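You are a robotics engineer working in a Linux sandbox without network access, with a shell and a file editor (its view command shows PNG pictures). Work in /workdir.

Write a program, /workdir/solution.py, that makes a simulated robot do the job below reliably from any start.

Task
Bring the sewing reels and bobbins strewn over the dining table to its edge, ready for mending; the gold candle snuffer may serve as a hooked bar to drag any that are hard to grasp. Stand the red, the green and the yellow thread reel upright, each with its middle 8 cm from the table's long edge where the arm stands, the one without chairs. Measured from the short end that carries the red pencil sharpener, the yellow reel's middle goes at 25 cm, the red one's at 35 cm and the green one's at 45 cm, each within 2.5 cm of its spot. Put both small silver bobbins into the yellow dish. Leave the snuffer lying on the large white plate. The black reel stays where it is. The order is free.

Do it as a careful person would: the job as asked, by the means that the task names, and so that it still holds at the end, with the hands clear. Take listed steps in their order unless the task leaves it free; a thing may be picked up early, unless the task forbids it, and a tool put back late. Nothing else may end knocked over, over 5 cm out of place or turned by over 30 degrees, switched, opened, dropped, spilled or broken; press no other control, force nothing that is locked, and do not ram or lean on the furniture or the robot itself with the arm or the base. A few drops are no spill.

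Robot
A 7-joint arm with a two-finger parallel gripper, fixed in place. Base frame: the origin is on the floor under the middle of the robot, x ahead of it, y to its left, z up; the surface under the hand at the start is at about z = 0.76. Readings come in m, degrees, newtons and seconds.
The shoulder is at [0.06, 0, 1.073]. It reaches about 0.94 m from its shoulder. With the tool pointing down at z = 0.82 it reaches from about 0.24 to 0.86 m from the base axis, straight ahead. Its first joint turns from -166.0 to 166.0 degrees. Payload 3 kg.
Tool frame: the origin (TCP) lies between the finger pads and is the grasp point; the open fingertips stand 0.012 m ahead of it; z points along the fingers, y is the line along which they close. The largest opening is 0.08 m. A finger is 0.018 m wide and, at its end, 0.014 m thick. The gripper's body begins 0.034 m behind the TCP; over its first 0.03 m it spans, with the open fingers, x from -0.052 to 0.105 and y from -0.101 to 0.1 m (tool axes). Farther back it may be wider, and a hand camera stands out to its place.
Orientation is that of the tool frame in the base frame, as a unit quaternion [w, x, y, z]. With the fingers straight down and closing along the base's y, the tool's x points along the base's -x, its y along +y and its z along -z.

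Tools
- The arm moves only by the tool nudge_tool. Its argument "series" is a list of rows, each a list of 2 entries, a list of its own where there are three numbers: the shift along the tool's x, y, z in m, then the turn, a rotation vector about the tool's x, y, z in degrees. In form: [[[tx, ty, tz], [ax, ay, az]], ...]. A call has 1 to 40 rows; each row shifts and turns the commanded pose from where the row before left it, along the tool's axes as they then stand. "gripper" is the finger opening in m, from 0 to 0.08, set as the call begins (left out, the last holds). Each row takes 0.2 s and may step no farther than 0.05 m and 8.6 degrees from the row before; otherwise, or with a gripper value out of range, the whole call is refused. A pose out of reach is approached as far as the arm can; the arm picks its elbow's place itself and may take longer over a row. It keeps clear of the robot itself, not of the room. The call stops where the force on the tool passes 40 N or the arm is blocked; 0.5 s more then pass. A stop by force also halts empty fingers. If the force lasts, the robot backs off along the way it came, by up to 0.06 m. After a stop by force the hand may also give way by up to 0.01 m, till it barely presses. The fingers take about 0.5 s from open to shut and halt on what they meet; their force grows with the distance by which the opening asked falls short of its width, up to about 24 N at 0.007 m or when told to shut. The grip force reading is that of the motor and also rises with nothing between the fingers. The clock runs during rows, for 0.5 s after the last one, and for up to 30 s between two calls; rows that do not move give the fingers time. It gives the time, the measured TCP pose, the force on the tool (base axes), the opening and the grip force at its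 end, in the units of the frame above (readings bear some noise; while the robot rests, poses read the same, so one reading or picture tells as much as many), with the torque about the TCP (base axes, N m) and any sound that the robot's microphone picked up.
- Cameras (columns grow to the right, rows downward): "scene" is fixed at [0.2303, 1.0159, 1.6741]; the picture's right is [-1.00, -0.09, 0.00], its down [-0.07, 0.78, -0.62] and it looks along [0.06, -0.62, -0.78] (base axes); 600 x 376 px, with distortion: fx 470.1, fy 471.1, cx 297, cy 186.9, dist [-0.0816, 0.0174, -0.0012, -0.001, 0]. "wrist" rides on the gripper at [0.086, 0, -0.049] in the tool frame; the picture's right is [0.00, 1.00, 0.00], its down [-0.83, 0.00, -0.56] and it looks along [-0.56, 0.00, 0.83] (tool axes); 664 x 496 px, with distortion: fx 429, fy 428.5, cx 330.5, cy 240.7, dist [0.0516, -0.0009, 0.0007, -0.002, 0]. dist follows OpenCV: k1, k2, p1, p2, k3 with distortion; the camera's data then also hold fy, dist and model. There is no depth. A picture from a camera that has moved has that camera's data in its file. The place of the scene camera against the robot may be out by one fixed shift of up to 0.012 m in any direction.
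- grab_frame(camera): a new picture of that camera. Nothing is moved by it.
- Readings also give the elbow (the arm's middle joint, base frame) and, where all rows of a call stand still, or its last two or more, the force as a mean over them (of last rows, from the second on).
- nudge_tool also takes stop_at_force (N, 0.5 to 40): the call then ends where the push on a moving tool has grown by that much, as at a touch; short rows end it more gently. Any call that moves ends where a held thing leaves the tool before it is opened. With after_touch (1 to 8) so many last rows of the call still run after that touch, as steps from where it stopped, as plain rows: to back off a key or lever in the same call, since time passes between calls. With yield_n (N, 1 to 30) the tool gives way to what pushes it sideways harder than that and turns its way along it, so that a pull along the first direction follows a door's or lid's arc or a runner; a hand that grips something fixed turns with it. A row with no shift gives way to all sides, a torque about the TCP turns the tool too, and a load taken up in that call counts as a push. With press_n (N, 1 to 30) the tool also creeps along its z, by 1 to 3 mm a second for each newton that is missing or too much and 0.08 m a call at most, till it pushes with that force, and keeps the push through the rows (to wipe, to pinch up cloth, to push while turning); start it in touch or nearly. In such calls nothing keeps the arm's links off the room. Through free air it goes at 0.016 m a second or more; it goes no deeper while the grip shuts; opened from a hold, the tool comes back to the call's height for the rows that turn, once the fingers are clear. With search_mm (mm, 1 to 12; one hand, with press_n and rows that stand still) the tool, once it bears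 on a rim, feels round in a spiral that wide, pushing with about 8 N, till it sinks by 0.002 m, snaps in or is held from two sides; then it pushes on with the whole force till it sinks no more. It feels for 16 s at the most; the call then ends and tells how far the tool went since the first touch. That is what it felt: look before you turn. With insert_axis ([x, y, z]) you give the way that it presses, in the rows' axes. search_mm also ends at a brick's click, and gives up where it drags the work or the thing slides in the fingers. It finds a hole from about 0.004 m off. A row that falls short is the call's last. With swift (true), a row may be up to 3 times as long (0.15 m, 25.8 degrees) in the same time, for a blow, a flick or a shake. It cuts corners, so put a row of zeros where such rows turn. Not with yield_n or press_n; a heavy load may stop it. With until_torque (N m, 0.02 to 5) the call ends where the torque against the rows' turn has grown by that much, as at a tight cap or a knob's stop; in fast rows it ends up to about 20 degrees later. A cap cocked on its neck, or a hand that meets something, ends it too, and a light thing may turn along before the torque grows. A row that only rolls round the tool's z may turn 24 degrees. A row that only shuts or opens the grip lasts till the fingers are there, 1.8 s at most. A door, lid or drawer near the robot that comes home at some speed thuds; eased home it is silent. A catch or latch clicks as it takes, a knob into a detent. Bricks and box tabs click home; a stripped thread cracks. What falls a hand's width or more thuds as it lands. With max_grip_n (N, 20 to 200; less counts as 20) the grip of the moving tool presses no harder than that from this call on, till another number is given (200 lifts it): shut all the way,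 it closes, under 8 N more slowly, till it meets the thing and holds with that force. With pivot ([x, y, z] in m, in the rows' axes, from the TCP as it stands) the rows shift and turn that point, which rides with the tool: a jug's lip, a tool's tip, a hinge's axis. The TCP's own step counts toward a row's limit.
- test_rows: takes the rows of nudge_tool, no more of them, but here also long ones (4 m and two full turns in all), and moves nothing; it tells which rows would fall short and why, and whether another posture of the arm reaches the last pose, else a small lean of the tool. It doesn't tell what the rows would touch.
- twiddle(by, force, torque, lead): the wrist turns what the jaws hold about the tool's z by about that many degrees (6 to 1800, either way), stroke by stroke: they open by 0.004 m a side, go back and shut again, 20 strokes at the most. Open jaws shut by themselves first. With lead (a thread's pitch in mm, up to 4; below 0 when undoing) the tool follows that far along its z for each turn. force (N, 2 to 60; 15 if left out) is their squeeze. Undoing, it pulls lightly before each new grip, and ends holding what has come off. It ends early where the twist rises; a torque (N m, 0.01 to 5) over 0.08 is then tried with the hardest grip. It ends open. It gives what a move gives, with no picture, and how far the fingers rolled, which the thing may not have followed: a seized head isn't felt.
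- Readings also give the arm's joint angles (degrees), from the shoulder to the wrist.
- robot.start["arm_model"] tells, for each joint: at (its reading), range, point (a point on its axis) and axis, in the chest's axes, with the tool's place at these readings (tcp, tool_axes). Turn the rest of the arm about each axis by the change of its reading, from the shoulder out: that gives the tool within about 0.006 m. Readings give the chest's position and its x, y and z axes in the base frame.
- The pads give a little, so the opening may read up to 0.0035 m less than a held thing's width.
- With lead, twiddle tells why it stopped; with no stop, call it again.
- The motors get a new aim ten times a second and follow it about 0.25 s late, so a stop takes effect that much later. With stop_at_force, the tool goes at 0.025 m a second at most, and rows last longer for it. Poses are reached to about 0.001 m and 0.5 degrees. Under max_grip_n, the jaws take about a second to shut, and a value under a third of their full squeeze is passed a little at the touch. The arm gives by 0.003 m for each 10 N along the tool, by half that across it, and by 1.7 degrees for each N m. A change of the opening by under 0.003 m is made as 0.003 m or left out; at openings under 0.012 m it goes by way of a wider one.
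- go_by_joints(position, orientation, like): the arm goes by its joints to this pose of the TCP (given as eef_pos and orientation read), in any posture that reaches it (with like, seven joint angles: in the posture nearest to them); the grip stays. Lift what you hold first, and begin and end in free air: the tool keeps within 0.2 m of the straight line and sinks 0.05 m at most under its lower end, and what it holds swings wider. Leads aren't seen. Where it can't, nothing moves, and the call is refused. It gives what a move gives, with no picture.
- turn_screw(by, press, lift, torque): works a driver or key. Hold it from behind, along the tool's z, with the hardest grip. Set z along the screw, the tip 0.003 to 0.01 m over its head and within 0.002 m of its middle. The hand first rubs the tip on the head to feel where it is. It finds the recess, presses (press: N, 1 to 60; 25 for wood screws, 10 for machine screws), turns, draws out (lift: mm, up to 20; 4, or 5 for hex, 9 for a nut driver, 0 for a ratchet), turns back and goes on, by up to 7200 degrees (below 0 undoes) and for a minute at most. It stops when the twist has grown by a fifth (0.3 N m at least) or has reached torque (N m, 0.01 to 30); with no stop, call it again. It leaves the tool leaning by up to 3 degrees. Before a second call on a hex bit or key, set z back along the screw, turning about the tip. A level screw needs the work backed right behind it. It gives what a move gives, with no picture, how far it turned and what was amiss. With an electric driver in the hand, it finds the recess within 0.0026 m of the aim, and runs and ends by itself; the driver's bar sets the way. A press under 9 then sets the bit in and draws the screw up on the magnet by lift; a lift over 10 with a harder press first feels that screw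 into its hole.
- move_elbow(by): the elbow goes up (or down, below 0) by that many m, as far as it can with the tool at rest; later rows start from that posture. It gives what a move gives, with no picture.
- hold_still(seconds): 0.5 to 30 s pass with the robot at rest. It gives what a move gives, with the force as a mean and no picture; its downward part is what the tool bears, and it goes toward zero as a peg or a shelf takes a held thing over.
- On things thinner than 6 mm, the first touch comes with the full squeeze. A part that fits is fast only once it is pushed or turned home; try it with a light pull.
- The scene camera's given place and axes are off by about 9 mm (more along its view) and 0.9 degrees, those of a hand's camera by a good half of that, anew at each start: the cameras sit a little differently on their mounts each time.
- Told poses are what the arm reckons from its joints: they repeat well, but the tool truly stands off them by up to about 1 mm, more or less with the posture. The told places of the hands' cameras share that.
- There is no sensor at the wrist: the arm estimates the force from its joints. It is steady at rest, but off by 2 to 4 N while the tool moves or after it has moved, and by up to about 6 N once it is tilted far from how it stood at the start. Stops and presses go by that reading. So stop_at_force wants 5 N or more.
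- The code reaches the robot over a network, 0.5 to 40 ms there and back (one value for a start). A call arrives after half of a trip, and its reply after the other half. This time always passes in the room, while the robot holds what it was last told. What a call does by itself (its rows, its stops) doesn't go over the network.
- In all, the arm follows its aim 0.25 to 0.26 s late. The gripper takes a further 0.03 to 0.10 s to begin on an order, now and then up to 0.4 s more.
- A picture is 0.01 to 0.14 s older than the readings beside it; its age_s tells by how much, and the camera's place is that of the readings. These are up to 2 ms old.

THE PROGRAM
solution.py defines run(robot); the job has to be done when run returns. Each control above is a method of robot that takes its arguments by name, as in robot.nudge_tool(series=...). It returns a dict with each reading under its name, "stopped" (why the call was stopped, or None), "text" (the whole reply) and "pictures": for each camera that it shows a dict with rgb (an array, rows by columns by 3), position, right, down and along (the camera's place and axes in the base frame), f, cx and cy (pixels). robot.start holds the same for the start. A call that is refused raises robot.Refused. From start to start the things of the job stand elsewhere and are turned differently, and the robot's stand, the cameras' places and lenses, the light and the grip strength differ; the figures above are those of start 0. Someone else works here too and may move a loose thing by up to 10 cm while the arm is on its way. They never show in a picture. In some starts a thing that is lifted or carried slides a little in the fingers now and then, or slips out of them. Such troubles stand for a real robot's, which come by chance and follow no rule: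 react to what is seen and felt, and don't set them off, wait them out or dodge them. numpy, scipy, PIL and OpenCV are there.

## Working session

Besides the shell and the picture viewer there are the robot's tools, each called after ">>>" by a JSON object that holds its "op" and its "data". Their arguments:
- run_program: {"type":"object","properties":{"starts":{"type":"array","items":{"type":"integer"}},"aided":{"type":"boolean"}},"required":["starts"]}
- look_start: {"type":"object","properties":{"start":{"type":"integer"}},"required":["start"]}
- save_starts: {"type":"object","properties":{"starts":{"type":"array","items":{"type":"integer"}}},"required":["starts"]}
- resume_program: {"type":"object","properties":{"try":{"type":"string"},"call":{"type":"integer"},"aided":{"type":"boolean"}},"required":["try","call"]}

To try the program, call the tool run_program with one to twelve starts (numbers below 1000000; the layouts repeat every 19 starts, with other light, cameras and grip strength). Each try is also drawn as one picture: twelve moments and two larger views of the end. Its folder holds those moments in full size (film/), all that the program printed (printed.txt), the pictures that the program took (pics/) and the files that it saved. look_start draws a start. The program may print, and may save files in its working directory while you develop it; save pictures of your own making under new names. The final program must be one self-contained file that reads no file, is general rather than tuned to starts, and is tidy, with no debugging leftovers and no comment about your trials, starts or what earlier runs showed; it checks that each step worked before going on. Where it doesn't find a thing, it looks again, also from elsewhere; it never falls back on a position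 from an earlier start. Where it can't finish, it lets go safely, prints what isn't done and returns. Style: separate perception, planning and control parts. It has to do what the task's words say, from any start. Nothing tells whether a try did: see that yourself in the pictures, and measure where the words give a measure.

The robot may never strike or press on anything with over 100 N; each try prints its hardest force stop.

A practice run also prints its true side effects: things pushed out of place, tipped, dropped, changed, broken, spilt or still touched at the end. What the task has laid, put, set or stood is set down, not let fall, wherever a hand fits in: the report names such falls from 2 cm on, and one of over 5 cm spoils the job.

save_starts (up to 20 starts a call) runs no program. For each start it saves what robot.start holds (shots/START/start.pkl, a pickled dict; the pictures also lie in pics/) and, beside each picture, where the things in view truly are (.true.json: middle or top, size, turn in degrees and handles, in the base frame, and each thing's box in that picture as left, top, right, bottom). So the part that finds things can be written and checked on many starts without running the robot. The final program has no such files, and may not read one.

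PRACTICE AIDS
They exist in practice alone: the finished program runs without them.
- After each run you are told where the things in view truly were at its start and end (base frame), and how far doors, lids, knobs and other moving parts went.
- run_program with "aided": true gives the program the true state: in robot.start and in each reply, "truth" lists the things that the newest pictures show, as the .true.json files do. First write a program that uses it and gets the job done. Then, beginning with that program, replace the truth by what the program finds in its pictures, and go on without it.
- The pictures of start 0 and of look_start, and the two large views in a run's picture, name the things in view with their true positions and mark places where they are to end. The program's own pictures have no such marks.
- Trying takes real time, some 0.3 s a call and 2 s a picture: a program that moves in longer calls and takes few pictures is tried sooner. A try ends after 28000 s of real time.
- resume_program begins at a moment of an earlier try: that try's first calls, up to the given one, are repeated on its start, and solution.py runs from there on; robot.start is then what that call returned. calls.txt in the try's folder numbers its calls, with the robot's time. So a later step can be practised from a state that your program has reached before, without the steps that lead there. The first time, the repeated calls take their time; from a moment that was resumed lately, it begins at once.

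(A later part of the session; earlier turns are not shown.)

```bash
cd /workdir && cat src/c_planning.py src/d_control.py
```

```text
# ======================================================================================
# Planning
# ======================================================================================

# The arm: its two long links, the bends of their joints' zeros, and the wrist's offset from the TCP.
SHOULDER = np.array([0.06, 0.0, 1.073])
UPPER_ARM, FOREARM, SHOULDER_ZERO, ELBOW_ZERO = 0.3266, 0.3928, 14.6, 26.8
WRIST_BACK, WRIST_ASIDE = 0.2094, 0.088
FULL_STRETCH, EASY_STRETCH = 0.716, 0.69
# The post of the stand rises to the left behind the arm.
MAX_AZIMUTH = 103.0
FINGERS_DOWN = np.diag([-1.0, 1.0, -1.0])

TRAVEL_HEIGHT, HOVER_DISTANCE, NEAR_DISTANCE = 0.19, 0.12, 0.042
CARRY_CLEARANCE = 0.028
# A lying reel is taken at the first pitch and set down at the second; it settles upright from there.
TIPPED_PITCH, RIGHTED_PITCH, RIGHTING_OFFSET = -20.0, 56.0, 0.011

# Points on the front and the back of the gripper's body, in tool axes.
BODY = np.array([(x, y, BODY_FRONT) for x in np.linspace(-0.052, 0.105, 12) for y in np.linspace(-0.101, 0.101, 15)
                 if x < 0.036 or abs(y) < 0.03]
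                + [(-0.052, y, z) for z in np.linspace(-0.05, -0.23, 10) for y in np.linspace(-0.101, 0.101, 15)
                   if z > -0.12 or abs(y) < 0.05])


@dataclass(frozen=True)
class Pose:
    """A pose of the TCP. Unturned, the fingers point down and the camera is on the side of -x.

    A pitch above 0 raises the camera's side.
    """
    at: np.ndarray
    yaw: float
    pitch: float = 0.0
    roll: float = 0.0

    @staticmethod
    def of(at, axes):
        turn, roll, pitch = Rotation.from_matrix(FINGERS_DOWN @ axes).as_euler("ZXY", degrees=True)
        return Pose(np.array(at, float), -turn, pitch, roll)

    @cached_property
    def axes(self):
        return FINGERS_DOWN @ Rotation.from_euler("ZXY", [-self.yaw, self.roll, self.pitch], degrees=True).as_matrix()

    def points(self, local):
        return self.at + local @ self.axes.T

    def moved(self, shift):
        return replace(self, at=self.at + shift)

    def backed(self, distance):
        return self.moved(-distance * self.axes[:, 2])

    def at_least(self, height):
        return self.moved(max(TABLE_Z + height - self.at[2], 0.0) * UP)

    @property
    def twist(self):
        """How far the hand is turned against the arm."""
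        return wrap(self.yaw - azimuth(self.at), -135.0)

    @cached_property
    def wrist(self):
        """The wrist's place from the shoulder."""
        fingers = self.axes[:, 2]
        flange = self.at - WRIST_BACK * fingers - SHOULDER
        return flange - WRIST_ASIDE * unit(flange - (flange @ fingers) * fingers)

    @property
    def stretch(self):
        return float(np.linalg.norm(self.wrist))

    def reachable(self, stretch=FULL_STRETCH):
        return (self.stretch < stretch and -105 < self.twist < 195 and apart(self.at, SHOULDER) > 0.23
                and max(azimuth(self.at), bearing(self.wrist)) < MAX_AZIMUTH + 5)

    def posture(self):
        """Joint angles near those that reach this pose with the elbow up."""
        span = min(self.stretch, UPPER_ARM + FOREARM - 1e-4)
        bend = math.acos((span ** 2 - UPPER_ARM ** 2 - FOREARM ** 2) / (2 * UPPER_ARM * FOREARM))
        rise = math.acos((span ** 2 + UPPER_ARM ** 2 - FOREARM ** 2) / (2 * UPPER_ARM * span))
        shoulder = math.degrees(math.acos(self.wrist[2] / self.stretch) - rise) - SHOULDER_ZERO
        elbow, swing, fingers = math.degrees(bend) + ELBOW_ZERO, bearing(self.wrist), self.axes[:, 2]
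        lean = math.degrees(math.atan2(fingers @ heading(swing), -fingers[2]))
        return [swing, shoulder, 0.0, elbow, 0.0, 180.0 - lean - shoulder - elbow, -self.twist]


@dataclass(frozen=True)
class Grasp:
    """A pose for the hand, the opening on the way there, and the thing's width between the fingers."""
    pose: Pose
    gap: float
    width: float
    underside: np.ndarray
    station: float = 0.0


def azimuth(place):
    return bearing(place - SHOULDER)


def cheapest(options, wanted):
    """The choice with the least cost among (cost, choice) pairs."""
    best = min(options, key=lambda option: option[0], default=None)
    if best is None:
        raise Trouble(f"there is no {wanted} within reach")
    return best[1]


def within_reach(pose):
    """The pose, drawn into the range where the arm moves freely, with its twist kept."""
    swing, radius = min(azimuth(pose.at), MAX_AZIMUTH), max(apart(pose.at, SHOULDER), 0.25)
    while True:
        at = np.array([*(SHOULDER + radius * heading(swing))[:2], pose.at[2]])
        drawn = replace(pose, at=at, yaw=swing + np.clip(pose.twist, -100.0, 190.0))
        if drawn.stretch < EASY_STRETCH + 0.015 or radius < 0.3:
            return drawn
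        radius -= 0.005


def view_pose(place, twist, distance, pitch=0.0):
    """A pose from which the hand camera looks at a place on the table."""
    pose = Pose(at_height(place, 0.015), azimuth(place) + twist, pitch)
    return within_reach(pose.moved(-pose.axes @ (CAMERA_AT + distance * CAMERA_ALONG)).at_least(TRAVEL_HEIGHT))


def survey_poses(edge):
    """Views of the table in front of the arm from many sides, from the left to the right and back."""
    stations = [(0.0, 0.16, 20), (0.25, 0.15, -50), (0.52, 0.15, -20), (0.3, 0.45, 0), (-0.1, 0.45, 0),
                (-0.25, 0.16, 50), (-0.45, 0.42, 0), (-0.6, 0.15, 10),
                (-0.35, 0.12, 130), (0.0, 0.12, 160), (0.3, 0.14, 110), (0.1, 0.2, -90)]
    return [view_pose(edge.place(along, inward), twist, 0.4) for along, inward, twist in stations]


def search_poses(table, last_place):
    """Views round the place where a thing was last, then of all of the table that is in reach."""
    poses = [view_pose(last_place, twist, distance) for twist, distance in ((0, 0.33), (70, 0.4), (-70, 0.4))]
    grid = [table.place(along, inward) for along in np.arange(0.1, 1.5, 0.25) for inward in (0.12, 0.42)]
    grid = sorted((place for place in grid if apart(place, SHOULDER) < 1.0), key=lambda place: apart(place, last_place))
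    return poses + [view_pose(place, twist, 0.36) for twist in (-30, 60) for place in grid]


def finger_points(gap, margin=0.0):
    """Points on the outer ends of both fingers, with a margin round them, in tool axes."""
    half, outer = FINGER_WIDTH / 2 + margin, FINGER_THICKNESS + margin
    return np.array([(x, side * (gap / 2 + y), z) for side in (-1, 1) for x in (-half, 0.0, half)
                     for y, z in ((0.0, FINGER_TIP), (outer / 2, FINGER_TIP), (outer, FINGER_TIP), (outer + 0.015, -0.02))])


def crowding(pose, gap, ground):
    """A cost for how far the hand would touch, or come near, what stands round it."""
    def overlap(local):
        return np.maximum(ground.depth_of(pose.points(local)), 0.0)

    body = overlap(BODY + [0.0, 0.0, 0.004])
    return (2000 * overlap(finger_points(gap, 0.002)).max() + 2000 * overlap(finger_points(gap, 0.012)).mean()
            + 300 * body.max() + 3000 * body.mean())


def strain(pose):
    """A cost for poses that twist the wrist far or stretch the arm out."""
    return 0.01 * abs(pose.twist) + 800 * max(pose.stretch - EASY_STRETCH, 0.0)


def disc_points(radius):
    return np.vstack([np.zeros(3), radius * heading(np.arange(0.0, 360.0, 30.0))])


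def spool_grasp(thing, yaw, gap, offset):
    """The grasp of a reel or bobbin, `offset` towards the camera's side from its middle."""
    shape = shape_of(thing.kind)
    if shape is BOBBIN:
        pose = Pose(at_height(thing.place, FINGER_TIP + 0.004), yaw)
    elif thing.lying is None:
        pose = Pose(at_height(thing.place, 0.028), yaw)
    else:
        pose, offset = Pose(at_height(thing.place, 0.0165), yaw, TIPPED_PITCH), RIGHTING_OFFSET
    pose = pose.moved(-offset * heading(yaw))
    underside = np.vstack([middle + disc_points(radius + 0.008) for middle, radius, _ in thing.cylinders()])
    return Grasp(pose, gap, 2 * shape.radius, (underside - pose.at) @ pose.axes)


def plan_spool_grasp(thing, ground, offset, blocked):
    """The freest grasp of a reel or bobbin; `blocked` holds poses in which the hand met something."""
    if thing.lying is None:
        yaws = azimuth(thing.place) + np.arange(-100, 191, 10)
    else:
        yaws = thing.lying + np.array([0, 180] if thing.kind in SPOTS else [0, 90, 180, 270])
    grasps = [spool_grasp(thing, yaw, 2 * shape_of(thing.kind).radius + room, offset)
              for yaw in yaws for room in (0.026, 0.012)]
    return cheapest(((crowding(grasp.pose, grasp.gap, ground) + strain(grasp.pose) - 200 * grasp.gap
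                      + 20 * sum(abs(wrap(grasp.pose.yaw - pose.yaw)) < 35 for pose in blocked), grasp)
                     for grasp in grasps if grasp.pose.reachable()), f"grasp of the {NAMES[thing.kind]}")


def plan_reel_stand(grasp, spot, ground):
    """The pose that sets a reel, held upright, down on its spot or as near to it as there is room."""
    options = []
    for shift in square_grid(0.008, 0.008) @ np.eye(2, 3):
        place = spot + shift
        if ground.depth_of(place + disc_points(REEL.radius + 0.002) + 0.008 * UP).max() < 0:
            for twist in range(-100, 191, 10):
                pose = Pose(at_height(place, grasp.pose.at[2] - TABLE_Z), azimuth(place) + twist)
                if pose.reachable():
                    options.append((crowding(pose, grasp.width + 0.016, ground) + strain(pose)
                                    + 1500 * np.linalg.norm(shift), pose))
    return cheapest(options, "free spot for the reel")


def free_places(table, near, spots):
    """Places along the table's edge, off the reels' spots, each with a cost for the way there."""
    places = [table.place(along, inward) for along in np.arange(0.12, 1.2, 0.03) for inward in np.arange(0.06, 0.28, 0.03)]
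    return [(10 * apart(place, near) + 3 * sum(apart(place, spot) < 0.045 for spot in spots), place) for place in places]


def plan_parking(grasp, table, ground, spots):
    """The pose that sets a held reel or bobbin down out of the way."""
    options = []
    for cost, place in free_places(table, grasp.pose.at, spots):
        pose = replace(grasp.pose, at=at_height(place, grasp.pose.at[2] - TABLE_Z), yaw=azimuth(place))
        clear = ground.depth_of(place + 0.005 * UP + np.vstack([disc_points(0.015), disc_points(0.03)])).max() < 0
        if clear and pose.reachable(EASY_STRETCH) and min(apart(place, spot) for spot in spots) > 0.045:
            options.append((cost + crowding(pose, grasp.gap, ground), pose))
    return cheapest(options, "free place")


def plan_righting(grasp, table, ground, spots):
    """The pose that sets a reel, taken lying, down on one end."""
    tilt = math.radians(90 - (RIGHTED_PITCH - TIPPED_PITCH))
    height = (REEL.length / 2 + RIGHTING_OFFSET) * math.cos(tilt) + (REEL.radius + 0.0035) * math.sin(tilt)
    options = []
    for cost, place in free_places(table, grasp.pose.at, spots):
        if ground.depth_of(place + 0.005 * UP + np.vstack([disc_points(0.015), disc_points(0.03)])).max() < 0:
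            for twist in (-30, 0, 30):
                pose = Pose(at_height(place, height), azimuth(place) + twist, RIGHTED_PITCH)
                if pose.reachable(EASY_STRETCH - 0.03):
                    options.append((cost + crowding(pose, grasp.gap, ground) + strain(pose), pose))
    return cheapest(options, "room to right the reel")


def plan_dish_drop(side, contents, dish, ground):
    """The pose that sets a bobbin down in the dish, to one side and away from what is in it.

    The fingers stay high enough in the bowl to open without wedging in it.
    """
    options = []
    for twist in range(-100, 191, 10):
        yaw = azimuth(dish.place) + twist
        pose = Pose(at_height(dish.place + side * 0.0075 * heading(yaw), 0.024 + FINGER_TIP), yaw)
        if pose.reachable():
            options.append((1500 * side * heading(yaw) @ contents + crowding(pose, 0.025, ground) + strain(pose), pose))
    return cheapest(options, "way into the dish")


def snuffer_frame(snuffer):
    """The origin and axes of a snuffer pose, with x along the handle towards the bell."""
    turn = Rotation.from_euler("ZY", [math.radians(snuffer[2]), -math.atan(snuffer[4])])
    return at_height(snuffer, HANDLE_RADIUS + snuffer[3]), turn.as_matrix()


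def plan_snuffer_grasp(snuffer, ground, blocked):
    """The best grasp across the snuffer's handle or rod; the hand leans where it has to reach far."""
    outline = np.linspace(HANDLE_END - 0.008, BELL_AT + 0.022, 24)
    outline = snuffer_axis(snuffer, outline) - np.interp(outline, *ROD_RISE, left=0.0)[:, None] * UP - HANDLE_RADIUS * UP
    underside = np.vstack([outline + side * 0.015 * heading(snuffer[2] + 90) for side in (-1, 0, 1)])
    options = []
    for flip, pitch, roll in product((0, 180), range(-15, 41, 5), range(-27, 28, 3)):
        turned = Pose(np.zeros(3), snuffer[2] + flip, pitch, roll)
        fingers = turned.axes[:, 2]
        for station in (-0.04, -0.055, -0.07, -0.085, -0.097, -0.01, 0.01, 0.035, 0.063):
            width = 2 * (HANDLE_RADIUS if station < ROD_START else ROD_RADIUS)
            gap, point = width + 0.016, snuffer_axis(snuffer, [station])[0]
            support = TABLE_Z + max(snuffer[3] + snuffer[4] * station, 0.0)
            tips = np.array([(x, y, FINGER_TIP) for x in (-0.009, 0.009) for y in (-gap / 2 - 0.014, gap / 2 + 0.014)])
            short = (support + 0.0015 - turned.points(tips)[:, 2].min() - point[2]) / -fingers[2]
            pose = turned.moved(point - short * fingers)
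            overlap = FINGER_TIP - short + 0.009 * abs(math.tan(math.radians(pitch)))
            if overlap > 0.004 and pose.reachable() and pose.points(BODY)[:, 2].min() > TABLE_Z + 0.006:
                cost = (10 * (station < -0.075) + 100 * abs(station + 0.03) + 4 * (width < 0.01)
                        + 0.3 * abs(pitch) + 0.6 * abs(roll) + strain(pose)
                        + 20 * sum(np.linalg.norm(pose.backed(0.05).at - other.backed(0.05).at) < 0.02 for other in blocked))
                options.append((cost, Grasp(pose, gap, width, (underside - pose.at) @ pose.axes, station)))
    options = sorted(options, key=lambda option: option[0])[:400]
    return cheapest(((cost + crowding(grasp.pose, grasp.gap, ground), grasp) for cost, grasp in options),
                    "grasp of the snuffer")


def plan_snuffer_rest(grasp, snuffer, plate, ground):
    """The pose that lays the held snuffer down with its bell in the plate and its handle on the rim."""
    origin, axes = snuffer_frame(snuffer)
    options = []
    for angle in range(0, 360, 10):
        new_origin, new_axes = snuffer_frame([*(plate.place - 0.025 * heading(angle))[:2], angle, 0.0154, -0.061])
        turn = new_axes @ axes.T
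        pose = Pose.of(new_origin + turn @ (grasp.pose.at - origin), turn @ grasp.pose.axes)
        if pose.reachable():
            in_the_way = max(ground.depth_of(pose.points(grasp.underside)).max(), 0.0)
            options.append((0.03 * abs(pose.twist - grasp.pose.twist) + 0.3 * max(bearing(pose.wrist) - 95, 0.0)
                            + strain(pose) + 1000 * in_the_way + crowding(pose, grasp.gap, ground), pose))
    return cheapest(options, "way onto the plate")


def sweep(places, start, goal, step=0.025):
    """Poses along a line of places, turning evenly from the start's orientation to the goal's."""
    lengths = np.concatenate([[0.0], np.cumsum(np.linalg.norm(np.diff(places, axis=0), axis=1) + 1e-6)])
    first, last = (np.array([pose.twist + azimuth(pose.at), pose.pitch, pose.roll]) for pose in (start, goal))
    count = math.ceil(max(lengths[-1] / step, np.abs(last - first).sum() / 7))
    return [Pose(np.array([np.interp(part * lengths[-1], lengths, axis) for axis in np.transpose(places)]),
                 *(first + part * (last - first))) for part in np.arange(1, count + 1) / count]


def plan_carry(start, goal, grasp, ground):
    """The way for a held thing, over the table and clear of what stands on it, to above its goal."""
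    across = unit(np.cross(UP, goal.at - start.at))
    load = np.vstack([grasp.underside, finger_points(grasp.width, 0.008), BODY + [0.0, 0.0, -0.015]])
    options = []
    for aside in np.arange(-0.2, 0.21, 0.05):
        places = np.array([start.at, (start.at + goal.at) / 2 + aside * across, goal.at])
        places[:, 2] = start.at[2]
        path = sweep(places, start, goal, 0.01)
        rise = max(max(ground.depth_of(pose.points(load)).max() for pose in path) + CARRY_CLEARANCE,
                   goal.at[2] + 0.015 - start.at[2], 0.0)
        places += min(rise, 0.12) * UP
        path = sweep(places, start, goal)
        overhang = max(0.06 - ground.table.coordinates(places[1])[1], 0.0)
        if all(pose.reachable(FULL_STRETCH + 0.002) for pose in path):
            options.append((rise + 0.08 * abs(aside) + overhang, [replace(start, at=places[0])] + path))
    return cheapest(options, "way to carry it")


# ======================================================================================
# Control
# ======================================================================================

class Arm:
    """Moves the arm and the fingers, and raises Trouble where a move does not end as it should."""

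    def __init__(self, robot):
        self.robot, self.reading = robot, robot.start
        self.pose = self.measured()
        self.shut = self.holding = False

    @property
    def gap(self):
        return self.reading["finger_gap"]

    def measured(self):
        w, x, y, z = self.reading["orientation"]
        return Pose.of(self.reading["eef_pos"], Rotation.from_quat([x, y, z, w]).as_matrix())

    def view(self, mount):
        return View(self.robot.grab_frame(camera="wrist")["pictures"]["wrist"], mount, self.gap)

    def call(self, control, goal, **arguments):
        """Runs one control of the robot. Tells whether it was stopped by a touch that was felt for."""
        try:
            self.reading = getattr(self.robot, control)(**arguments)
        except self.robot.Refused as refusal:
            raise Trouble(f"a move was refused: {refusal}") from refusal
        stopped, reached = self.reading["stopped"], self.measured()
        turned = Rotation.from_matrix(reached.axes.T @ goal.axes).magnitude()
        arrived = not stopped and np.linalg.norm(reached.at - goal.at) < 0.005 and turned < math.radians(3)
        self.pose = goal if arrived else reached
        if self.holding and self.gap < 0.001:
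            self.holding = False
            raise Trouble("it slipped out of the fingers")
        if not arrived and not (stopped and "stop_at_force" in arguments):
            raise Trouble(stopped or "the arm fell short of its goal")
        return not arrived

    def follow(self, path, **options):
        for first in range(0, len(path), 40):
            part = path[first:first + 40]
            rows = [[((pose.at - before.at) @ before.axes).tolist(),
                     Rotation.from_matrix(before.axes.T @ pose.axes).as_rotvec(degrees=True).tolist()]
                    for before, pose in zip([self.pose] + part, part)]
            if self.call("nudge_tool", part[-1], series=rows, **options):
                return True
        return False

    def move_straight(self, goal, step=0.03, **options):
        return self.follow(sweep(np.array([self.pose.at, goal.at]), self.pose, goal, step), **options)

    def feel_towards(self, goal, slack):
        """Moves gently until a firm touch. Tells whether the hand came within `slack` of the goal."""
        for _ in range(3):
            self.move_straight(goal, 0.005, stop_at_force=6)
            if np.linalg.norm(self.pose.at - goal.at) < slack:
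                return True
        return False

    def rise(self):
        """Draws the hand back along the fingers and up to where it may travel."""
        if self.pose.at[2] < TABLE_Z + 0.07:
            self.move_straight(self.pose.backed(0.045), 0.02)
        if self.pose.at[2] < TABLE_Z + TRAVEL_HEIGHT - 0.005:
            self.move_straight(within_reach(self.pose.at_least(TRAVEL_HEIGHT)), 0.04)

    def travel(self, goal):
        """Takes the empty hand to a pose, by a way above all that stands on the table."""
        self.rise()
        above = goal if goal.at[2] > TABLE_Z + TRAVEL_HEIGHT - 0.001 else within_reach(goal.at_least(TRAVEL_HEIGHT))
        x, y, z, w = Rotation.from_matrix(above.axes).as_quat().tolist()
        self.call("go_by_joints", above, position=above.at.tolist(), orientation=[w, x, y, z],
                  like=[float(angle) for angle in above.posture()])
        if above is not goal:
            self.move_straight(goal)

    def carry(self, path):
        """Lifts the held thing and takes it along a path, keeping the elbow up on the way."""
        self.move_straight(path[0], 0.015)
        for first in range(1, len(path), 14):
            self.follow(path[first:first + 14])
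            if abs(self.reading["joint angles"][2]) > 25:
                self.call("move_elbow", self.pose, by=0.2)

    def open(self, gap):
        self.shut = self.holding = False
        if abs(self.gap - gap) > 0.002:
            self.follow([self.pose] * 3, gripper=float(gap))

    def grip(self, width):
        """Shuts the fingers and checks that a thing of this width is between them."""
        self.shut = True
        self.follow([self.pose] * 3, gripper=0.0)
        if not max(width - 0.006, 0.001) < self.gap < width + 0.003:
            raise Trouble("the fingers did not close on it")
        self.holding = True

    def set_down(self, goal, press, slack):
        """Lowers the held thing to a pose and feels on for its support, by `press` at most."""
        self.move_straight(goal.moved(min(0.018, self.pose.at[2] - goal.at[2]) * UP), 0.015)
        if not self.feel_towards(goal.moved(-press * UP), press + slack):
            self.move_straight(self.pose.moved(0.02 * UP), 0.01)
            raise Trouble("something is in the way under it")
```

```bash
cd /workdir && cat src/e_job.py; cat dev/tail.py dev/build.sh
```

```text
# ======================================================================================
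# The job
# ======================================================================================

class Job:
    """Each part of the job looks whether it is done, and takes one step towards that if it isn't."""
    ROUNDS, STEPS, ATTEMPTS = 4, 10, 8

    def __init__(self, robot):
        self.arm, self.first_pictures = Arm(robot), robot.start["pictures"]
        self.mount = np.zeros(6)
        self.scene = self.spots = self.grasp = None
        self.last_places, self.blocked = {}, []
        self.handled = False

    def do(self):
        """Goes through the parts until a whole round finds nothing to move. Returns what isn't done."""
        self.survey()
        parts = {"both bobbins in the dish": self.gather_bobbins,
                 "the three reels on their spots": self.stand_reels,
                 "the snuffer on the plate": self.lay_snuffer}
        for _ in range(self.ROUNDS):
            self.handled = False
            reasons = {name: self.pursue(part) for name, part in parts.items()}
            if not self.handled:
                break
        return [f"{name} ({reason})" for name, reason in reasons.items() if reason]

    def pursue(self, part):
        """Repeats a part until it finds itself done. Returns the reason where that doesn't come about."""
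        reason = "it does not stay as it is put"
        for _ in range(self.STEPS):
            try:
                if part():
                    return None
            except NotFound as trouble:
                return str(trouble)
            except Trouble as trouble:
                reason = str(trouble)
                self.let_go()
                with suppress(Trouble):
                    self.look(view_pose(self.arm.pose.at, 0, 0.33))
        return reason

    def let_go(self):
        """Sets down whatever is held, on a free place if it can, and takes the hand clear."""
        if self.arm.holding:
            with suppress(Trouble):
                ground = self.scene.ground()
                goal = plan_parking(self.grasp, self.scene.table, ground, self.spots.values())
                self.arm.carry(plan_carry(self.arm.pose, goal, self.grasp, ground))
        if self.arm.holding:
            with suppress(Trouble):
                self.arm.feel_towards(replace(self.arm.pose, at=at_height(self.arm.pose.at, FINGER_TIP)), 0.002)
        with suppress(Trouble):
            if self.arm.shut and self.arm.gap > 0.001:
                self.arm.open(min(self.arm.gap + 0.01, MAX_GAP))
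            self.arm.rise()

    # Looking

    def survey(self):
        """Finds the table, learns how the hand camera sits, and maps what is on the table."""
        edge = self.find_edge()
        views = self.views_from(survey_poses(edge))
        table = self.find_corner(views, find_long_edge(views, SHOULDER) or edge)
        kinds = [kind for kind in KINDS if kind != "snuffer"]
        self.mount[:] = calibrate_mount([sighting for view in views for sighting in find_things(view, table, kinds)
                                         if sighting.lying is None])
        # From outside the table its side shows under the edge, so only views from inside count.
        edge = find_long_edge([view for view in views if table.coordinates(view.origin)[1] > 0.02], SHOULDER)
        table = (edge and find_short_end(views, edge, -np.sign(table.along @ edge.along))) or table
        self.spots = {colour: table.place(along, SPOT_INSET) for colour, along in SPOTS.items()}
        self.scene = Scene(table)
        for view in views:
            self.scene.absorb(view)
        for view in views:
            self.scene.carve(view)

    def view_from(self, pose):
        self.arm.rise()
        self.arm.open(MAX_GAP)
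        self.arm.travel(pose)
        return self.arm.view(self.mount)

    def views_from(self, poses):
        views = []
        for pose in poses:
            with suppress(Trouble):
                views.append(self.view_from(pose))
        return views

    def find_edge(self):
        """The table's long edge, roughly, from the first pictures or else from a look around."""
        views = [View(self.first_pictures["scene"]), View(self.first_pictures["wrist"], gap=self.arm.gap)]
        if edge := find_long_edge(views, SHOULDER):
            return edge
        around = SHOULDER + 0.45 * heading(azimuth(self.arm.pose.at) + np.array([35, 0, -35, -70]))
        if edge := find_long_edge(views + self.views_from(view_pose(place, 0, 0.45) for place in around), SHOULDER):
            return edge
        raise NotFound("the table's edge was not found")

    def find_corner(self, views, edge):
        """The Table that starts at the end with the pencil sharpener. Adds the views that it takes."""
        for twist, side in product((0, 40), (-1, 1)):
            if not find_short_end(views, edge, side):
                views += self.views_from([view_pose(edge.place(side * 0.85, 0.15), side * twist, 0.45, -10)])
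            if table := find_short_end(views, edge, side):
                views += self.views_from([view_pose(table.place(0.05, 0.55), 15 + side * twist, 0.45, -12)])
                if any(shows_sharpener(view, table) for view in views):
                    return table
        raise NotFound("the table's end with the pencil sharpener was not found")

    def look(self, pose=None, kinds=KINDS):
        """Takes a view, from a pose or from where the hand is, into the scene."""
        view = self.view_from(pose) if pose else self.arm.view(self.mount)
        self.scene.absorb(view, kinds)
        self.scene.carve(view)
        return view

    def find(self, kind):
        """The likeliest thing of a kind; where none is known, it is searched for."""
        if not self.scene.of_kind(kind):
            for pose in search_poses(self.scene.table, self.last_places.get(kind, self.spots["green"])):
                with suppress(Trouble):
                    self.look(pose)
                if self.scene.of_kind(kind):
                    break
            else:
                raise NotFound(f"the {NAMES[kind]} was not found")
        thing = self.scene.of_kind(kind)[0]
        self.last_places[kind] = thing.place
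        return thing

    def inspect(self, kind, twist=0, distance=0.27, pitch=0.0):
        """A thing of a kind, freshly seen from near by."""
        for attempt in range(self.ATTEMPTS):
            thing = self.find(kind)
            view = self.look(view_pose(thing.place, twist + (0, 45, -45, 90)[attempt % 4], distance, pitch))
            if not thing.seen_in(view):
                self.scene.forget(thing)
            if seen := self.scene.seen_in(view, kind):
                return seen
        raise Trouble(f"the {NAMES[kind]} could not be made out")

    def locate_snuffer(self):
        """The snuffer and its pose in space, once two views from different sides agree on it."""
        for twist in (35, 50, 20, 65):
            other_view = self.inspect("snuffer", twist).sighting.view
            thing = self.inspect("snuffer", -twist)
            pose = triangulate_snuffer(thing.sighting, other_view)
            if pose is not None:
                return thing, pose
        raise Trouble("the snuffer could not be made out")

    # Handling

    def hover(self, grasp):
        self.arm.travel(grasp.pose.backed(HOVER_DISTANCE))
        self.arm.open(grasp.gap)
        return self.look()

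    def take(self, thing, grasp, still_there):
        """Closes in on a grasp and grips. Returns False where the thing moves or the hand is blocked."""
        self.arm.move_straight(grasp.pose.backed(NEAR_DISTANCE))
        if still_there(self.look()):
            self.handled = True
            if self.arm.feel_towards(grasp.pose, 0.003):
                self.grasp, self.blocked = grasp, []
                self.scene.forget(thing)
                self.arm.grip(grasp.width)
                return True
            self.blocked.append(grasp.pose)
        self.arm.move_straight(grasp.pose.backed(HOVER_DISTANCE))
        return False

    def pick_spool(self, kind, offset=0.0):
        """Grips a reel or bobbin where it is now, and returns it."""
        for _ in range(self.ATTEMPTS):
            thing = self.inspect(kind)
            planned, grasp = replace(thing), plan_spool_grasp(thing, self.scene.ground(thing), offset, self.blocked)
            if thing.seen_in(self.hover(grasp)) and thing.is_as(planned, 0.006):
                planned, grasp = replace(thing), spool_grasp(thing, grasp.pose.yaw, grasp.gap, offset)
                if self.take(thing, grasp, lambda view: thing.seen_in(view) and thing.is_as(planned, 0.004)):
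                    return thing
        raise Trouble(f"the {NAMES[kind]} could not be grasped")

    def pick_snuffer(self, thing, pose):
        """Grips the snuffer if it still lies in this pose, and tells whether it did."""
        others = self.scene.of_kind("snuffer")
        grasp = plan_snuffer_grasp(pose, self.scene.ground(*others), self.blocked)
        still_there = partial(shows_snuffer_at, pose=pose, station=grasp.station)
        if not (still_there(self.hover(grasp)) and self.take(thing, grasp, still_there)):
            return False
        self.scene.forget(*self.scene.of_kind("snuffer"))
        return True

    def bring_over(self, vessel, held_kind, plan_goal):
        """Carries the held thing over the dish or the plate, following that if it is moved."""
        for _ in range(self.ATTEMPTS):
            place, goal = vessel.place, plan_goal(vessel, self.scene.ground(vessel))
            self.arm.carry(plan_carry(self.arm.pose, goal, self.grasp, self.scene.ground()))
            view = self.look(kinds=[kind for kind in KINDS if kind != held_kind])
            seen = self.scene.seen_in(view, vessel.kind)
            if seen and seen is not vessel:
                self.scene.forget(vessel)
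            elif not seen and vessel_fill(view, vessel.kind, place) < 0.55:
                break
            vessel = seen or vessel
            if apart(vessel.place, place) < 0.006:
                return goal.moved(vessel.place - place)
        raise Trouble(f"the {vessel.kind} is not where it was")

    def release(self, gap):
        self.arm.open(gap)
        self.arm.rise()

    # The parts

    def gather_bobbins(self):
        dish = self.inspect("dish", distance=0.22, pitch=25.0)
        count, contents = dish_contents(dish.sighting.view, dish.place)
        if count == 2:
            return True
        side = -1 if count else 1
        self.pick_spool("bobbin", side * 0.004)
        goal = self.bring_over(dish, "bobbin", partial(plan_dish_drop, side, contents))
        self.arm.set_down(goal, 0.0, 0.012)
        self.release(self.arm.gap + 0.0057)
        return False

    def stand_reels(self):
        def in_place(reel):
            return reel.lying is None and apart(reel.place, self.spots[reel.kind]) < SPOT_TOLERANCE

        def room_on_spot(colour):
            return min(apart(self.spots[colour], reel.place) for reel in reels if reel.kind != colour)

        reels = [self.find(colour) for colour in SPOTS]
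        waiting = [reel.kind for reel in reels if not in_place(reel)]
        if not waiting:
            return all(in_place(self.inspect(colour)) for colour in SPOTS)
        colour = max(waiting, key=room_on_spot)
        lying = self.pick_spool(colour).lying is not None
        ground = self.scene.ground()
        if lying or room_on_spot(colour) < 0.035:
            goal = (plan_righting if lying else plan_parking)(self.grasp, self.scene.table, ground, self.spots.values())
        else:
            goal = plan_reel_stand(self.grasp, self.spots[colour], ground)
        self.arm.carry(plan_carry(self.arm.pose, goal, self.grasp, ground))
        self.arm.set_down(goal, 0.008, 0.016)
        self.scene.add(colour, goal.at)
        self.release(self.grasp.width + 0.016)
        self.inspect(colour)
        return False

    def lay_snuffer(self):
        plate = self.inspect("plate", distance=0.33)
        thing, pose = self.locate_snuffer()
        bell = snuffer_axis(pose, [BELL_AT])[0]
        if apart(pose, plate.place) < 0.05 and apart(bell, plate.place) < PLATE_RADIUS - BELL_RADIUS:
            return True
        if self.pick_snuffer(thing, pose):
            goal = self.bring_over(plate, "snuffer", partial(plan_snuffer_rest, self.grasp, pose))
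            # Pressing on the end of the handle would lever the bell up over the plate's rim.
            self.arm.set_down(goal, 0.002 if self.grasp.station < -0.06 else 0.01, 0.02)
            self.last_places["snuffer"] = goal.at
            self.release(self.grasp.gap)
        return False


def run(robot):
    job = Job(robot)
    try:
        undone = job.do()
    except Trouble as trouble:
        undone = [f"the whole job ({trouble})"]
    job.let_go()
    for part in undone:
        print("Not done:", part)
    if not undone:
        print("Done: the reels stand on their spots, the bobbins are in the dish, the snuffer is on the plate.")


# ---- development only ----
import pickle, time, traceback
np.set_printoptions(suppress=True, precision=3, linewidth=200)
_F = open('dbg.txt', 'w'); _PICS = []; _JOB = []
def _log(*a):
    t = _JOB[0].arm.reading['time_s'] if _JOB else 0
    _F.write('%6.1f ' % t + ' '.join(map(str, a)) + '\n'); _F.flush()
def _fmt(x):
    if isinstance(x, Pose): return 'Pose(%s yaw%.0f tw%.0f p%.0f r%.0f st%.3f)' % (x.at, x.yaw, x.twist, x.pitch, x.roll, x.stretch)
    if isinstance(x, Grasp): return 'Grasp(%s gap%.3f s%.3f)' % (_fmt(x.pose), x.gap, x.station)
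    if isinstance(x, Thing): return '%s%s%s/%.1f' % (x.kind, x.place[:2], '' if x.lying is None else '@%.0f' % x.lying, x.trust)
    if isinstance(x, list) and x and isinstance(x[0], Pose): return 'path%d z%.3f mid%s' % (len(x), x[0].at[2], x[len(x) // 2].at)
    if isinstance(x, tuple): return ' '.join(map(_fmt, x))
    return str(x)
def _wrap(name):
    f = globals()[name]
    def g(*a, **k):
        t = time.process_time(); r = f(*a, **k); _log('  ', name, _fmt(r), '%.1fs' % (time.process_time() - t)); return r
    globals()[name] = g
for _n in ['plan_spool_grasp', 'plan_reel_stand', 'plan_parking', 'plan_righting', 'plan_dish_drop', 'plan_snuffer_grasp', 'plan_snuffer_rest', 'plan_carry', 'calibrate_mount', 'dish_contents', 'triangulate_snuffer', 'shows_snuffer_at']: _wrap(_n)
def _init(self, *a):
    Exception.__init__(self, *a); _log('TROUBLE', *a, _JOB[0].arm.reading['eef_pos'], _JOB[0].arm.reading['joint angles'], _JOB[0].arm.gap, [f.name for f in traceback.extract_stack()[-7:-1]])
Trouble.__init__ = _init
def _view(self, mount):
    p = dict(self.robot.grab_frame(camera='wrist')['pictures']['wrist']); v = View(p, mount, self.gap); v.n = len(_PICS)
    p['rgb'] = cv2.imencode('.png', p['rgb'])[1]; p.update(gap=self.gap, tag='/'.join(f.name for f in traceback.extract_stack()[-6:-1]), t=self.reading['time_s'], tcp=self.pose.at); _PICS.append(p)
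    return v
Arm.view = _view
_absorb = Scene.absorb
def _abs(self, view, kinds=KINDS):
    _absorb(self, view, kinds)
    _log('pic', view.n, traceback.extract_stack()[-3].name, ' '.join(_fmt(t) + '(%.2f)' % t.sighting.score for t in self.things if t.seen_in(view)))
Scene.absorb = _abs
_call = Arm.call
def _c(self, control, goal, **k):
    r = _call(self, control, goal, **k)
    if r or control == 'move_elbow' or 'stop_at_force' in k or k.get('gripper') == 0 or abs(self.reading['joint angles'][2]) > 25:
        _log('     ', control, 'touch' if r else '', 'z%.4f goal%.4f' % (self.reading['eef_pos'][2], goal.at[2]), 'gap', self.gap, 'j3', self.reading['joint angles'][2])
    return r
Arm.call = _c
_jinit = Job.__init__
def _ji(self, robot): _jinit(self, robot); _JOB.append(self)
Job.__init__ = _ji
_run = run
def run(robot):
    try: _run(robot)
    except Exception: _log(traceback.format_exc()); raise
    finally:
        j = _JOB[0]; pickle.dump(_PICS, open('log.pkl', 'wb'))
        if j.scene:
            _log('table', j.scene.table, 'spots', j.spots); _log('end', *map(_fmt, j.scene.things), 'pics', len(_PICS))
            pickle.dump(dict(mount=j.mount, table=vars(j.scene.table), heights=j.scene.relief.heights), open('state.pkl', 'wb'))
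#!/bin/bash
# build.sh [-s] [extra]: joins src/*.py into dev/sol.py; with -s also into solution.py, with an optional development tail
cd /workdir; cat src/*.py > dev/sol.py
if [ "$1" = "-s" ]; then shift; cat src/*.py "$@" > solution.py; fi
```

```bash
cd /workdir && sed -n '/^class Sighting/,/^def snuffer_axis/p' src/b_perception.py; ls runs; cat dev/data.py; cat dev/truth.py; cat dev/t_snuf.py
```

```text
class Sighting:
    """A thing found in a view. `lying` is the heading of a spool that lies on its side."""
    kind: str
    view: View
    pixel: np.ndarray
    height: float
    score: float
    lying: float = None

    @property
    def place(self):
        return self.view.on_level(self.pixel, self.height)


class SpoolSketch:
    """How a spool in a given pose would look in a view: its outline and sample pixels."""

    def __init__(self, view, shape, place, lying):
        axis = UP if lying is None else heading(lying)
        middle = at_height(place, shape.length / 2 if lying is None else shape.radius)
        sight = unit(view.origin - middle)
        axis = axis * math.copysign(1.0, axis @ sight)
        facing = axis @ sight
        front = unit(sight - facing * axis)
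        across = np.cross(axis, front)

        def arc(station, radius, span, count):
            angles = np.radians(np.linspace(-span, span, count))[:, None]
            return view.project(middle + station * axis + radius * (np.cos(angles) * front + np.sin(angles) * across))

        face = (shape.length - shape.flange) / 2
        self.height = shape.length / 2 + face if lying is None else shape.radius
        self.anchor = view.project(at_height(place, self.height))
        self.scale = view.scale_at(middle)
        curves = [arc(face, shape.radius, 174, 30), arc(-face - shape.flange / 3, shape.radius, 75, 11)]
        normals = [outward_normals(curve) for curve in curves]
        hidden = (shape.radius - shape.barrel) * facing / math.sqrt(1.0001 - facing ** 2)
        stations = np.linspace(-0.7 * face, max(0.7 * face - hidden, -0.6 * face), 5)
        if shape is REEL and facing < 0.95:
            for side in (-1, 1):
                curves.append(view.project(middle + stations[:, None] * axis + side * shape.barrel * across))
                normals.append(np.tile(unit(curves[-1][2] - view.project(middle + stations[2] * axis)), (5, 1)))
        self.outline, self.normals = np.vstack(curves), np.vstack(normals)
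        self.barrel = np.vstack([arc(station, shape.barrel, 45, 3) for station in stations])
        if facing > 0.3:
            self.ends = np.vstack([arc(shape.length / 2, part * shape.radius, 160, 8) for part in (0.3, 0.7)])
        else:
            self.ends = np.vstack([arc(side * face, shape.radius, 50, 6) for side in (-1, 1)])
        rim = cv2.convexHull(self.outline.astype(np.float32))[:, 0]
        self.around = rim + unit(rim - rim.mean(axis=0)) * 0.005 * self.scale

    def match(self, view, kind, shifts, spread):
        """Scores for the edges, the flanges' colour and the rest, for each shift in the picture."""
        shifts = shifts[:, None]
        edges = share(view.edge_strength(self.outline + shifts, self.normals, spread))
        ends = share(likeness(view.sample(self.ends + shifts), "silver" if kind == "bobbin" else "tan"))
        if kind == "bobbin":
            rest = share(likeness(view.sample(self.around + shifts), "brown"))
        else:
            rest = share(likeness(view.sample(self.barrel + shifts), kind))
        return edges, ends, rest


def fit_spool(view, kind, place, lying, reach):
    """The best fit of a spool within reach of a place, with the weakest of its three scores."""
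    shape = shape_of(kind)
    for step, colour_weight in ((0.0015, 0.5), (0.0003, 0.1)):
        sketch = SpoolSketch(view, shape, place, lying)
        shifts = square_grid(reach, step) * sketch.scale
        edges, ends, rest = sketch.match(view, kind, shifts, max(1.3, (0.0003 + 0.6 * step) * sketch.scale))
        best = np.argmax(edges + colour_weight * (ends + rest))
        pixel = sketch.anchor + shifts[best]
        place, reach = view.on_level(pixel, sketch.height), 0.0015
    score = 0.6 * edges[best] + 0.2 * (ends[best] + rest[best])
    return Sighting(kind, view, pixel, sketch.height, float(score), lying), min(edges[best], ends[best], rest[best])


def spool_at(view, kind, place):
    """The reel of this colour, or the bobbin, that makes the coloured patch seen at a place."""
    best, weakest = fit_spool(view, kind, place, None, 0.012)
    if best.score < 0.9:
        place = view.on_level(view.project(place), 0.012)
        fits = [fit_spool(view, kind, place, angle, 0.009) for angle in np.arange(0.0, 180.0, 20.0)]
        rough = max(fits, key=lambda fit: fit[0].score)[0]
        if rough.score > max(best.score - 0.05, 0.5):
            fits = [fit_spool(view, kind, rough.place, rough.lying + turn, 0.0015) for turn in range(-10, 11, 2)]
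            lying = max(fits, key=lambda fit: fit[0].score)
            if lying[0].score > best.score + 0.04:
                best, weakest = lying
    if best.score < (0.82 if kind == "bobbin" else 0.7) or weakest < 0.5:
        return None
    if kind == "bobbin" and fit_spool(view, "black", best.place, None, 0.018)[0].score > best.score - 0.05:
        return None
    return best


def find_spools(view, kind, wanted):
    """All reels of one colour, or all bobbins, at places that `wanted` accepts."""
    if kind == "bobbin":
        warmth = np.clip(np.nan_to_num(view.features[..., 2], nan=0.8) * 200, 0, 255).astype(np.uint8)
        cooler = cv2.medianBlur(warmth, 151).astype(int) - warmth > 40
        mask = cv2.morphologyEx(view.mask("silver") * cooler, cv2.MORPH_CLOSE, disc(3))
        patches = view.blobs(mask, 0.008, 0.00008, 0.0011)
    else:
        patches = view.blobs(cv2.morphologyEx(view.mask(kind), cv2.MORPH_OPEN, disc(3)), 0.018, 0.00007, 0.0013)
    fits = [spool_at(view, kind, place) for place in patches if wanted(place)]
    return [fit for fit in fits if fit]


def vessel_fill(view, kind, place):
    """The part of the dish's or plate's wall that shows its colour, if it stands at this place."""
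    radius, height = VESSELS[kind]
    wall = at_height(place, height) + 0.85 * radius * heading(np.arange(0.0, 360.0, 5.0))
    return np.nan_to_num(seen_mean(view.colour_at(wall, kind)))


def find_vessel(view, kind, wanted):
    """The dish or the plate: a disc of its colour and size, placed by the edge of its rim."""
    (radius, height), least_seen = VESSELS[kind], 0.5 if kind == "dish" else 0.3
    ring = heading(np.arange(0.0, 360.0, 5.0))
    rows, columns = np.nonzero(cv2.dilate(cv2.medianBlur(view.mask(kind), 9)[::8, ::8], disc(21)))
    places = view.on_level(8.0 * np.column_stack([columns, rows]), height) if len(rows) else np.zeros((0, 3))
    places = places[wanted(places)]
    if not len(places):
        return []
    inside, outside = (view.colour_at(places[:, None] + part * radius * ring[::2], kind) for part in (0.88, 1.12))
    fits = np.nan_to_num(seen_mean(inside * (1.2 - outside), 0.8 * least_seen))
    if fits.max() < 0.4:
        return []
    place = places[np.argmax(fits)]
    for reach, step in ((0.016, 0.002), (0.002, 0.0003)):
        rim, scale = view.project(place + radius * ring), view.scale_at(place)
        shifts = square_grid(reach, step) @ np.eye(2, 3)
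        spread = max(2.0, 0.001 * scale, step * scale)
        edges = view.edge_strength(view.project(place + shifts[:, None] + radius * ring), outward_normals(rim), spread)
        scores = np.nan_to_num(seen_mean(edges, least_seen))
        place = place + shifts[np.argmax(scores)]
    if scores.max() > 0.75 and vessel_fill(view, kind, place) > 0.6:
        return [Sighting(kind, view, view.project(place), height, float(scores.max()))]
    return []


def snuffer_axis(poses, stations):
002_start1
003_start0
004_start0
005_start0
006_start16
006_start5
007_start0
007_start13
007_start35
007_start9
008_start1
008_start10
008_start11
008_start12
008_start14
008_start17
008_start2
008_start3
008_start4
008_start6
008_start7
008_start8
009_start19
import pickle,glob,cv2,numpy as np,os
def logs(pat='runs/00[678]_*'):
    return sorted(os.path.dirname(f) for f in glob.glob('/workdir/'+pat+'/log.pkl'))
def load(d):
    L=pickle.load(open(d+'/log.pkl','rb'))
    for q in L: q['rgb']=cv2.imdecode(q['rgb'],1)
    return L
def start_of(d): return int(d.split('start')[-1])
import json,numpy as np
def truth(s):
    T={}
    for c in ['scene','wrist']:
        for t in json.load(open(f'/workdir/shots/{s%19}/pics/000_{c}.true.json'))['things']:
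            T[(t['name'],tuple(t.get('centre',t.get('top'))))]=t
    return list(T.values())
def frame(s):
    f=[t for t in truth(s) if t['name'].startswith('front')][0]
    a=np.radians(f['yaw']); u=-np.array([np.cos(a),np.sin(a)]); v=np.array([-np.sin(a),np.cos(a)])
    return np.array(f['top'][:2])-.95*u-.135*v,u,v
if __name__=='__main__':
  for s in range(19):
    c,u,v=frame(s); f=lambda p:'(%.2f %.2f)'%((np.array(p[:2])-c)@u,(np.array(p[:2])-c)@v)
    o=f'{s} sh{f([.06,0])} '
    for n in ['reel of thread','bobbin','sweet dish','side plate','candle snuffer']:
        o+=n[:4]+''.join(f(t['centre']) for t in truth(s) if t['name']==n)+' '
    t=[t for t in truth(s) if t['name']=='candle snuffer'][0]; a=np.radians(t['yaw']); d=np.array([np.cos(a),np.sin(a)]); p=np.array(t['centre'][:2])-[.06,0]
    o+='r bell %.3f mid %.3f handle %.3f ang %.0f'%(np.linalg.norm(p+.095*d),np.linalg.norm(p),np.linalg.norm(p-.075*d),np.degrees(np.arccos(d@p/np.linalg.norm(p))))
    print(o)
  import pickle
  for s,px in [(0,(463,160)),(9,(483,192)),(5,(492,172))]:
    p=pickle.load(open(f'shots/{s}/start.pkl','rb'))['pictures']['scene']
    d=p['along']+p['right']*(px[0]-p['cx'])/p['f']+p['down']*(px[1]-p['cy'])/p['f']
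    print(p['position']+d*(.75-p['position'][2])/d[2])
import sys,time; sys.path.insert(0,'/workdir/dev')
from data import *; from truth import frame; from sol import *
np.set_printoptions(suppress=True,precision=2,linewidth=200)
from multiprocessing import Pool
cv2.setNumThreads(1)
MO=pickle.load(open('/tmp/mount.pkl','rb'))
def one(d):
    L=load(d); c0,u,v=frame(start_of(d)); T=Table(np.array([*c0,.76]),np.array([*u,0]),np.array([*v,0])); out=[]; prev=None
    for i,q in enumerate(L):
        if q['tag'] not in('survey','final','after loss') and 'snuffer' not in q['tag'] or q['tag'].split()[0] in('held','down','at'): continue
        V=View(q,MO[d][0],q['gap']); t0=time.time()
        def wanted(p):
            a,b=T.coordinates(p); return (a>0)&(b>0)&(b<.9)&(np.linalg.norm(p-V.origin,axis=-1)<.65)
        S=find_snuffer(V,wanted); dt=time.time()-t0
        t=[t for t in q['truth'] if t['name']=='candle snuffer']
        def err(p,a):
            e=np.array(p[:2])-t[0]['centre'][:2]; return np.array([1000*e@heading(t[0]['yaw'])[:2],1000*e@heading(t[0]['yaw']+90)[:2],wrap(a-t[0]['yaw'])])
        hit=False
        for s in S:
            if t and apart(s.place,t[0]['centre'])<.04: out.append(('hit',q['tag'],d[-7:],i,s.score,err(s.place,s.lying),dt)); hit=s
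            else: out.append(('false',q['tag'],d[-7:],i,s.score,s.pixel))
        if t:
            p=np.array([*t[0]['centre'][:2],t[0]['yaw'],0,0])
            if not hit and all(V.shows(x,.01) and wanted(x) for x in snuffer_axis(p,[-.06,.1])): out.append(('miss',q['tag'],d[-7:],i,fit_snuffer([V],p)[1]))
            if q['tag'] in('hover snuffer','near snuffer'):
                f,sc=fit_snuffer([V],p); out.append(('check',q['tag'],d[-7:],i,sc,err(f,f[2])))
                f,sc=fit_snuffer([V],p+[*(.03*heading(p[2]+90)[:2]),0,0,0]); out.append(('off',q['tag'],d[-7:],i,sc,err(f,f[2])))
            if hit and (q['tag']=='snuffer view'==L[i-1]['tag'] or q['tag']=='final' and prev is not None):
                f=triangulate_snuffer(hit,prev); sc=min(match_snuffer(x,[f])[0] for x in(V,prev)); out.append(('tri',q['tag'],d[-7:],i,sc,np.array([*err(f,f[2]),1000*f[3],100*f[4]])))
        prev=V
    return out
R=sum(Pool(2).map(one,logs()),[])
import collections
G=collections.defaultdict(list)
for r in R: G[r[:2]].append(r)
for k,v in sorted(G.items()):
    if k[0] in('miss','false'): print(k,len(v),[(r[2],r[3],round(r[4],2)) for r in v[:10]])
    else: print(k,len(v),'score',np.percentile([r[4] for r in v],[0,50,100]),'err',np.percentile([r[5] for r in v],[0,50,100],axis=0).T.round(1).tolist())
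print(np.percentile([r[6] for r in R if r[0]=='hit'],[50,100]))
```

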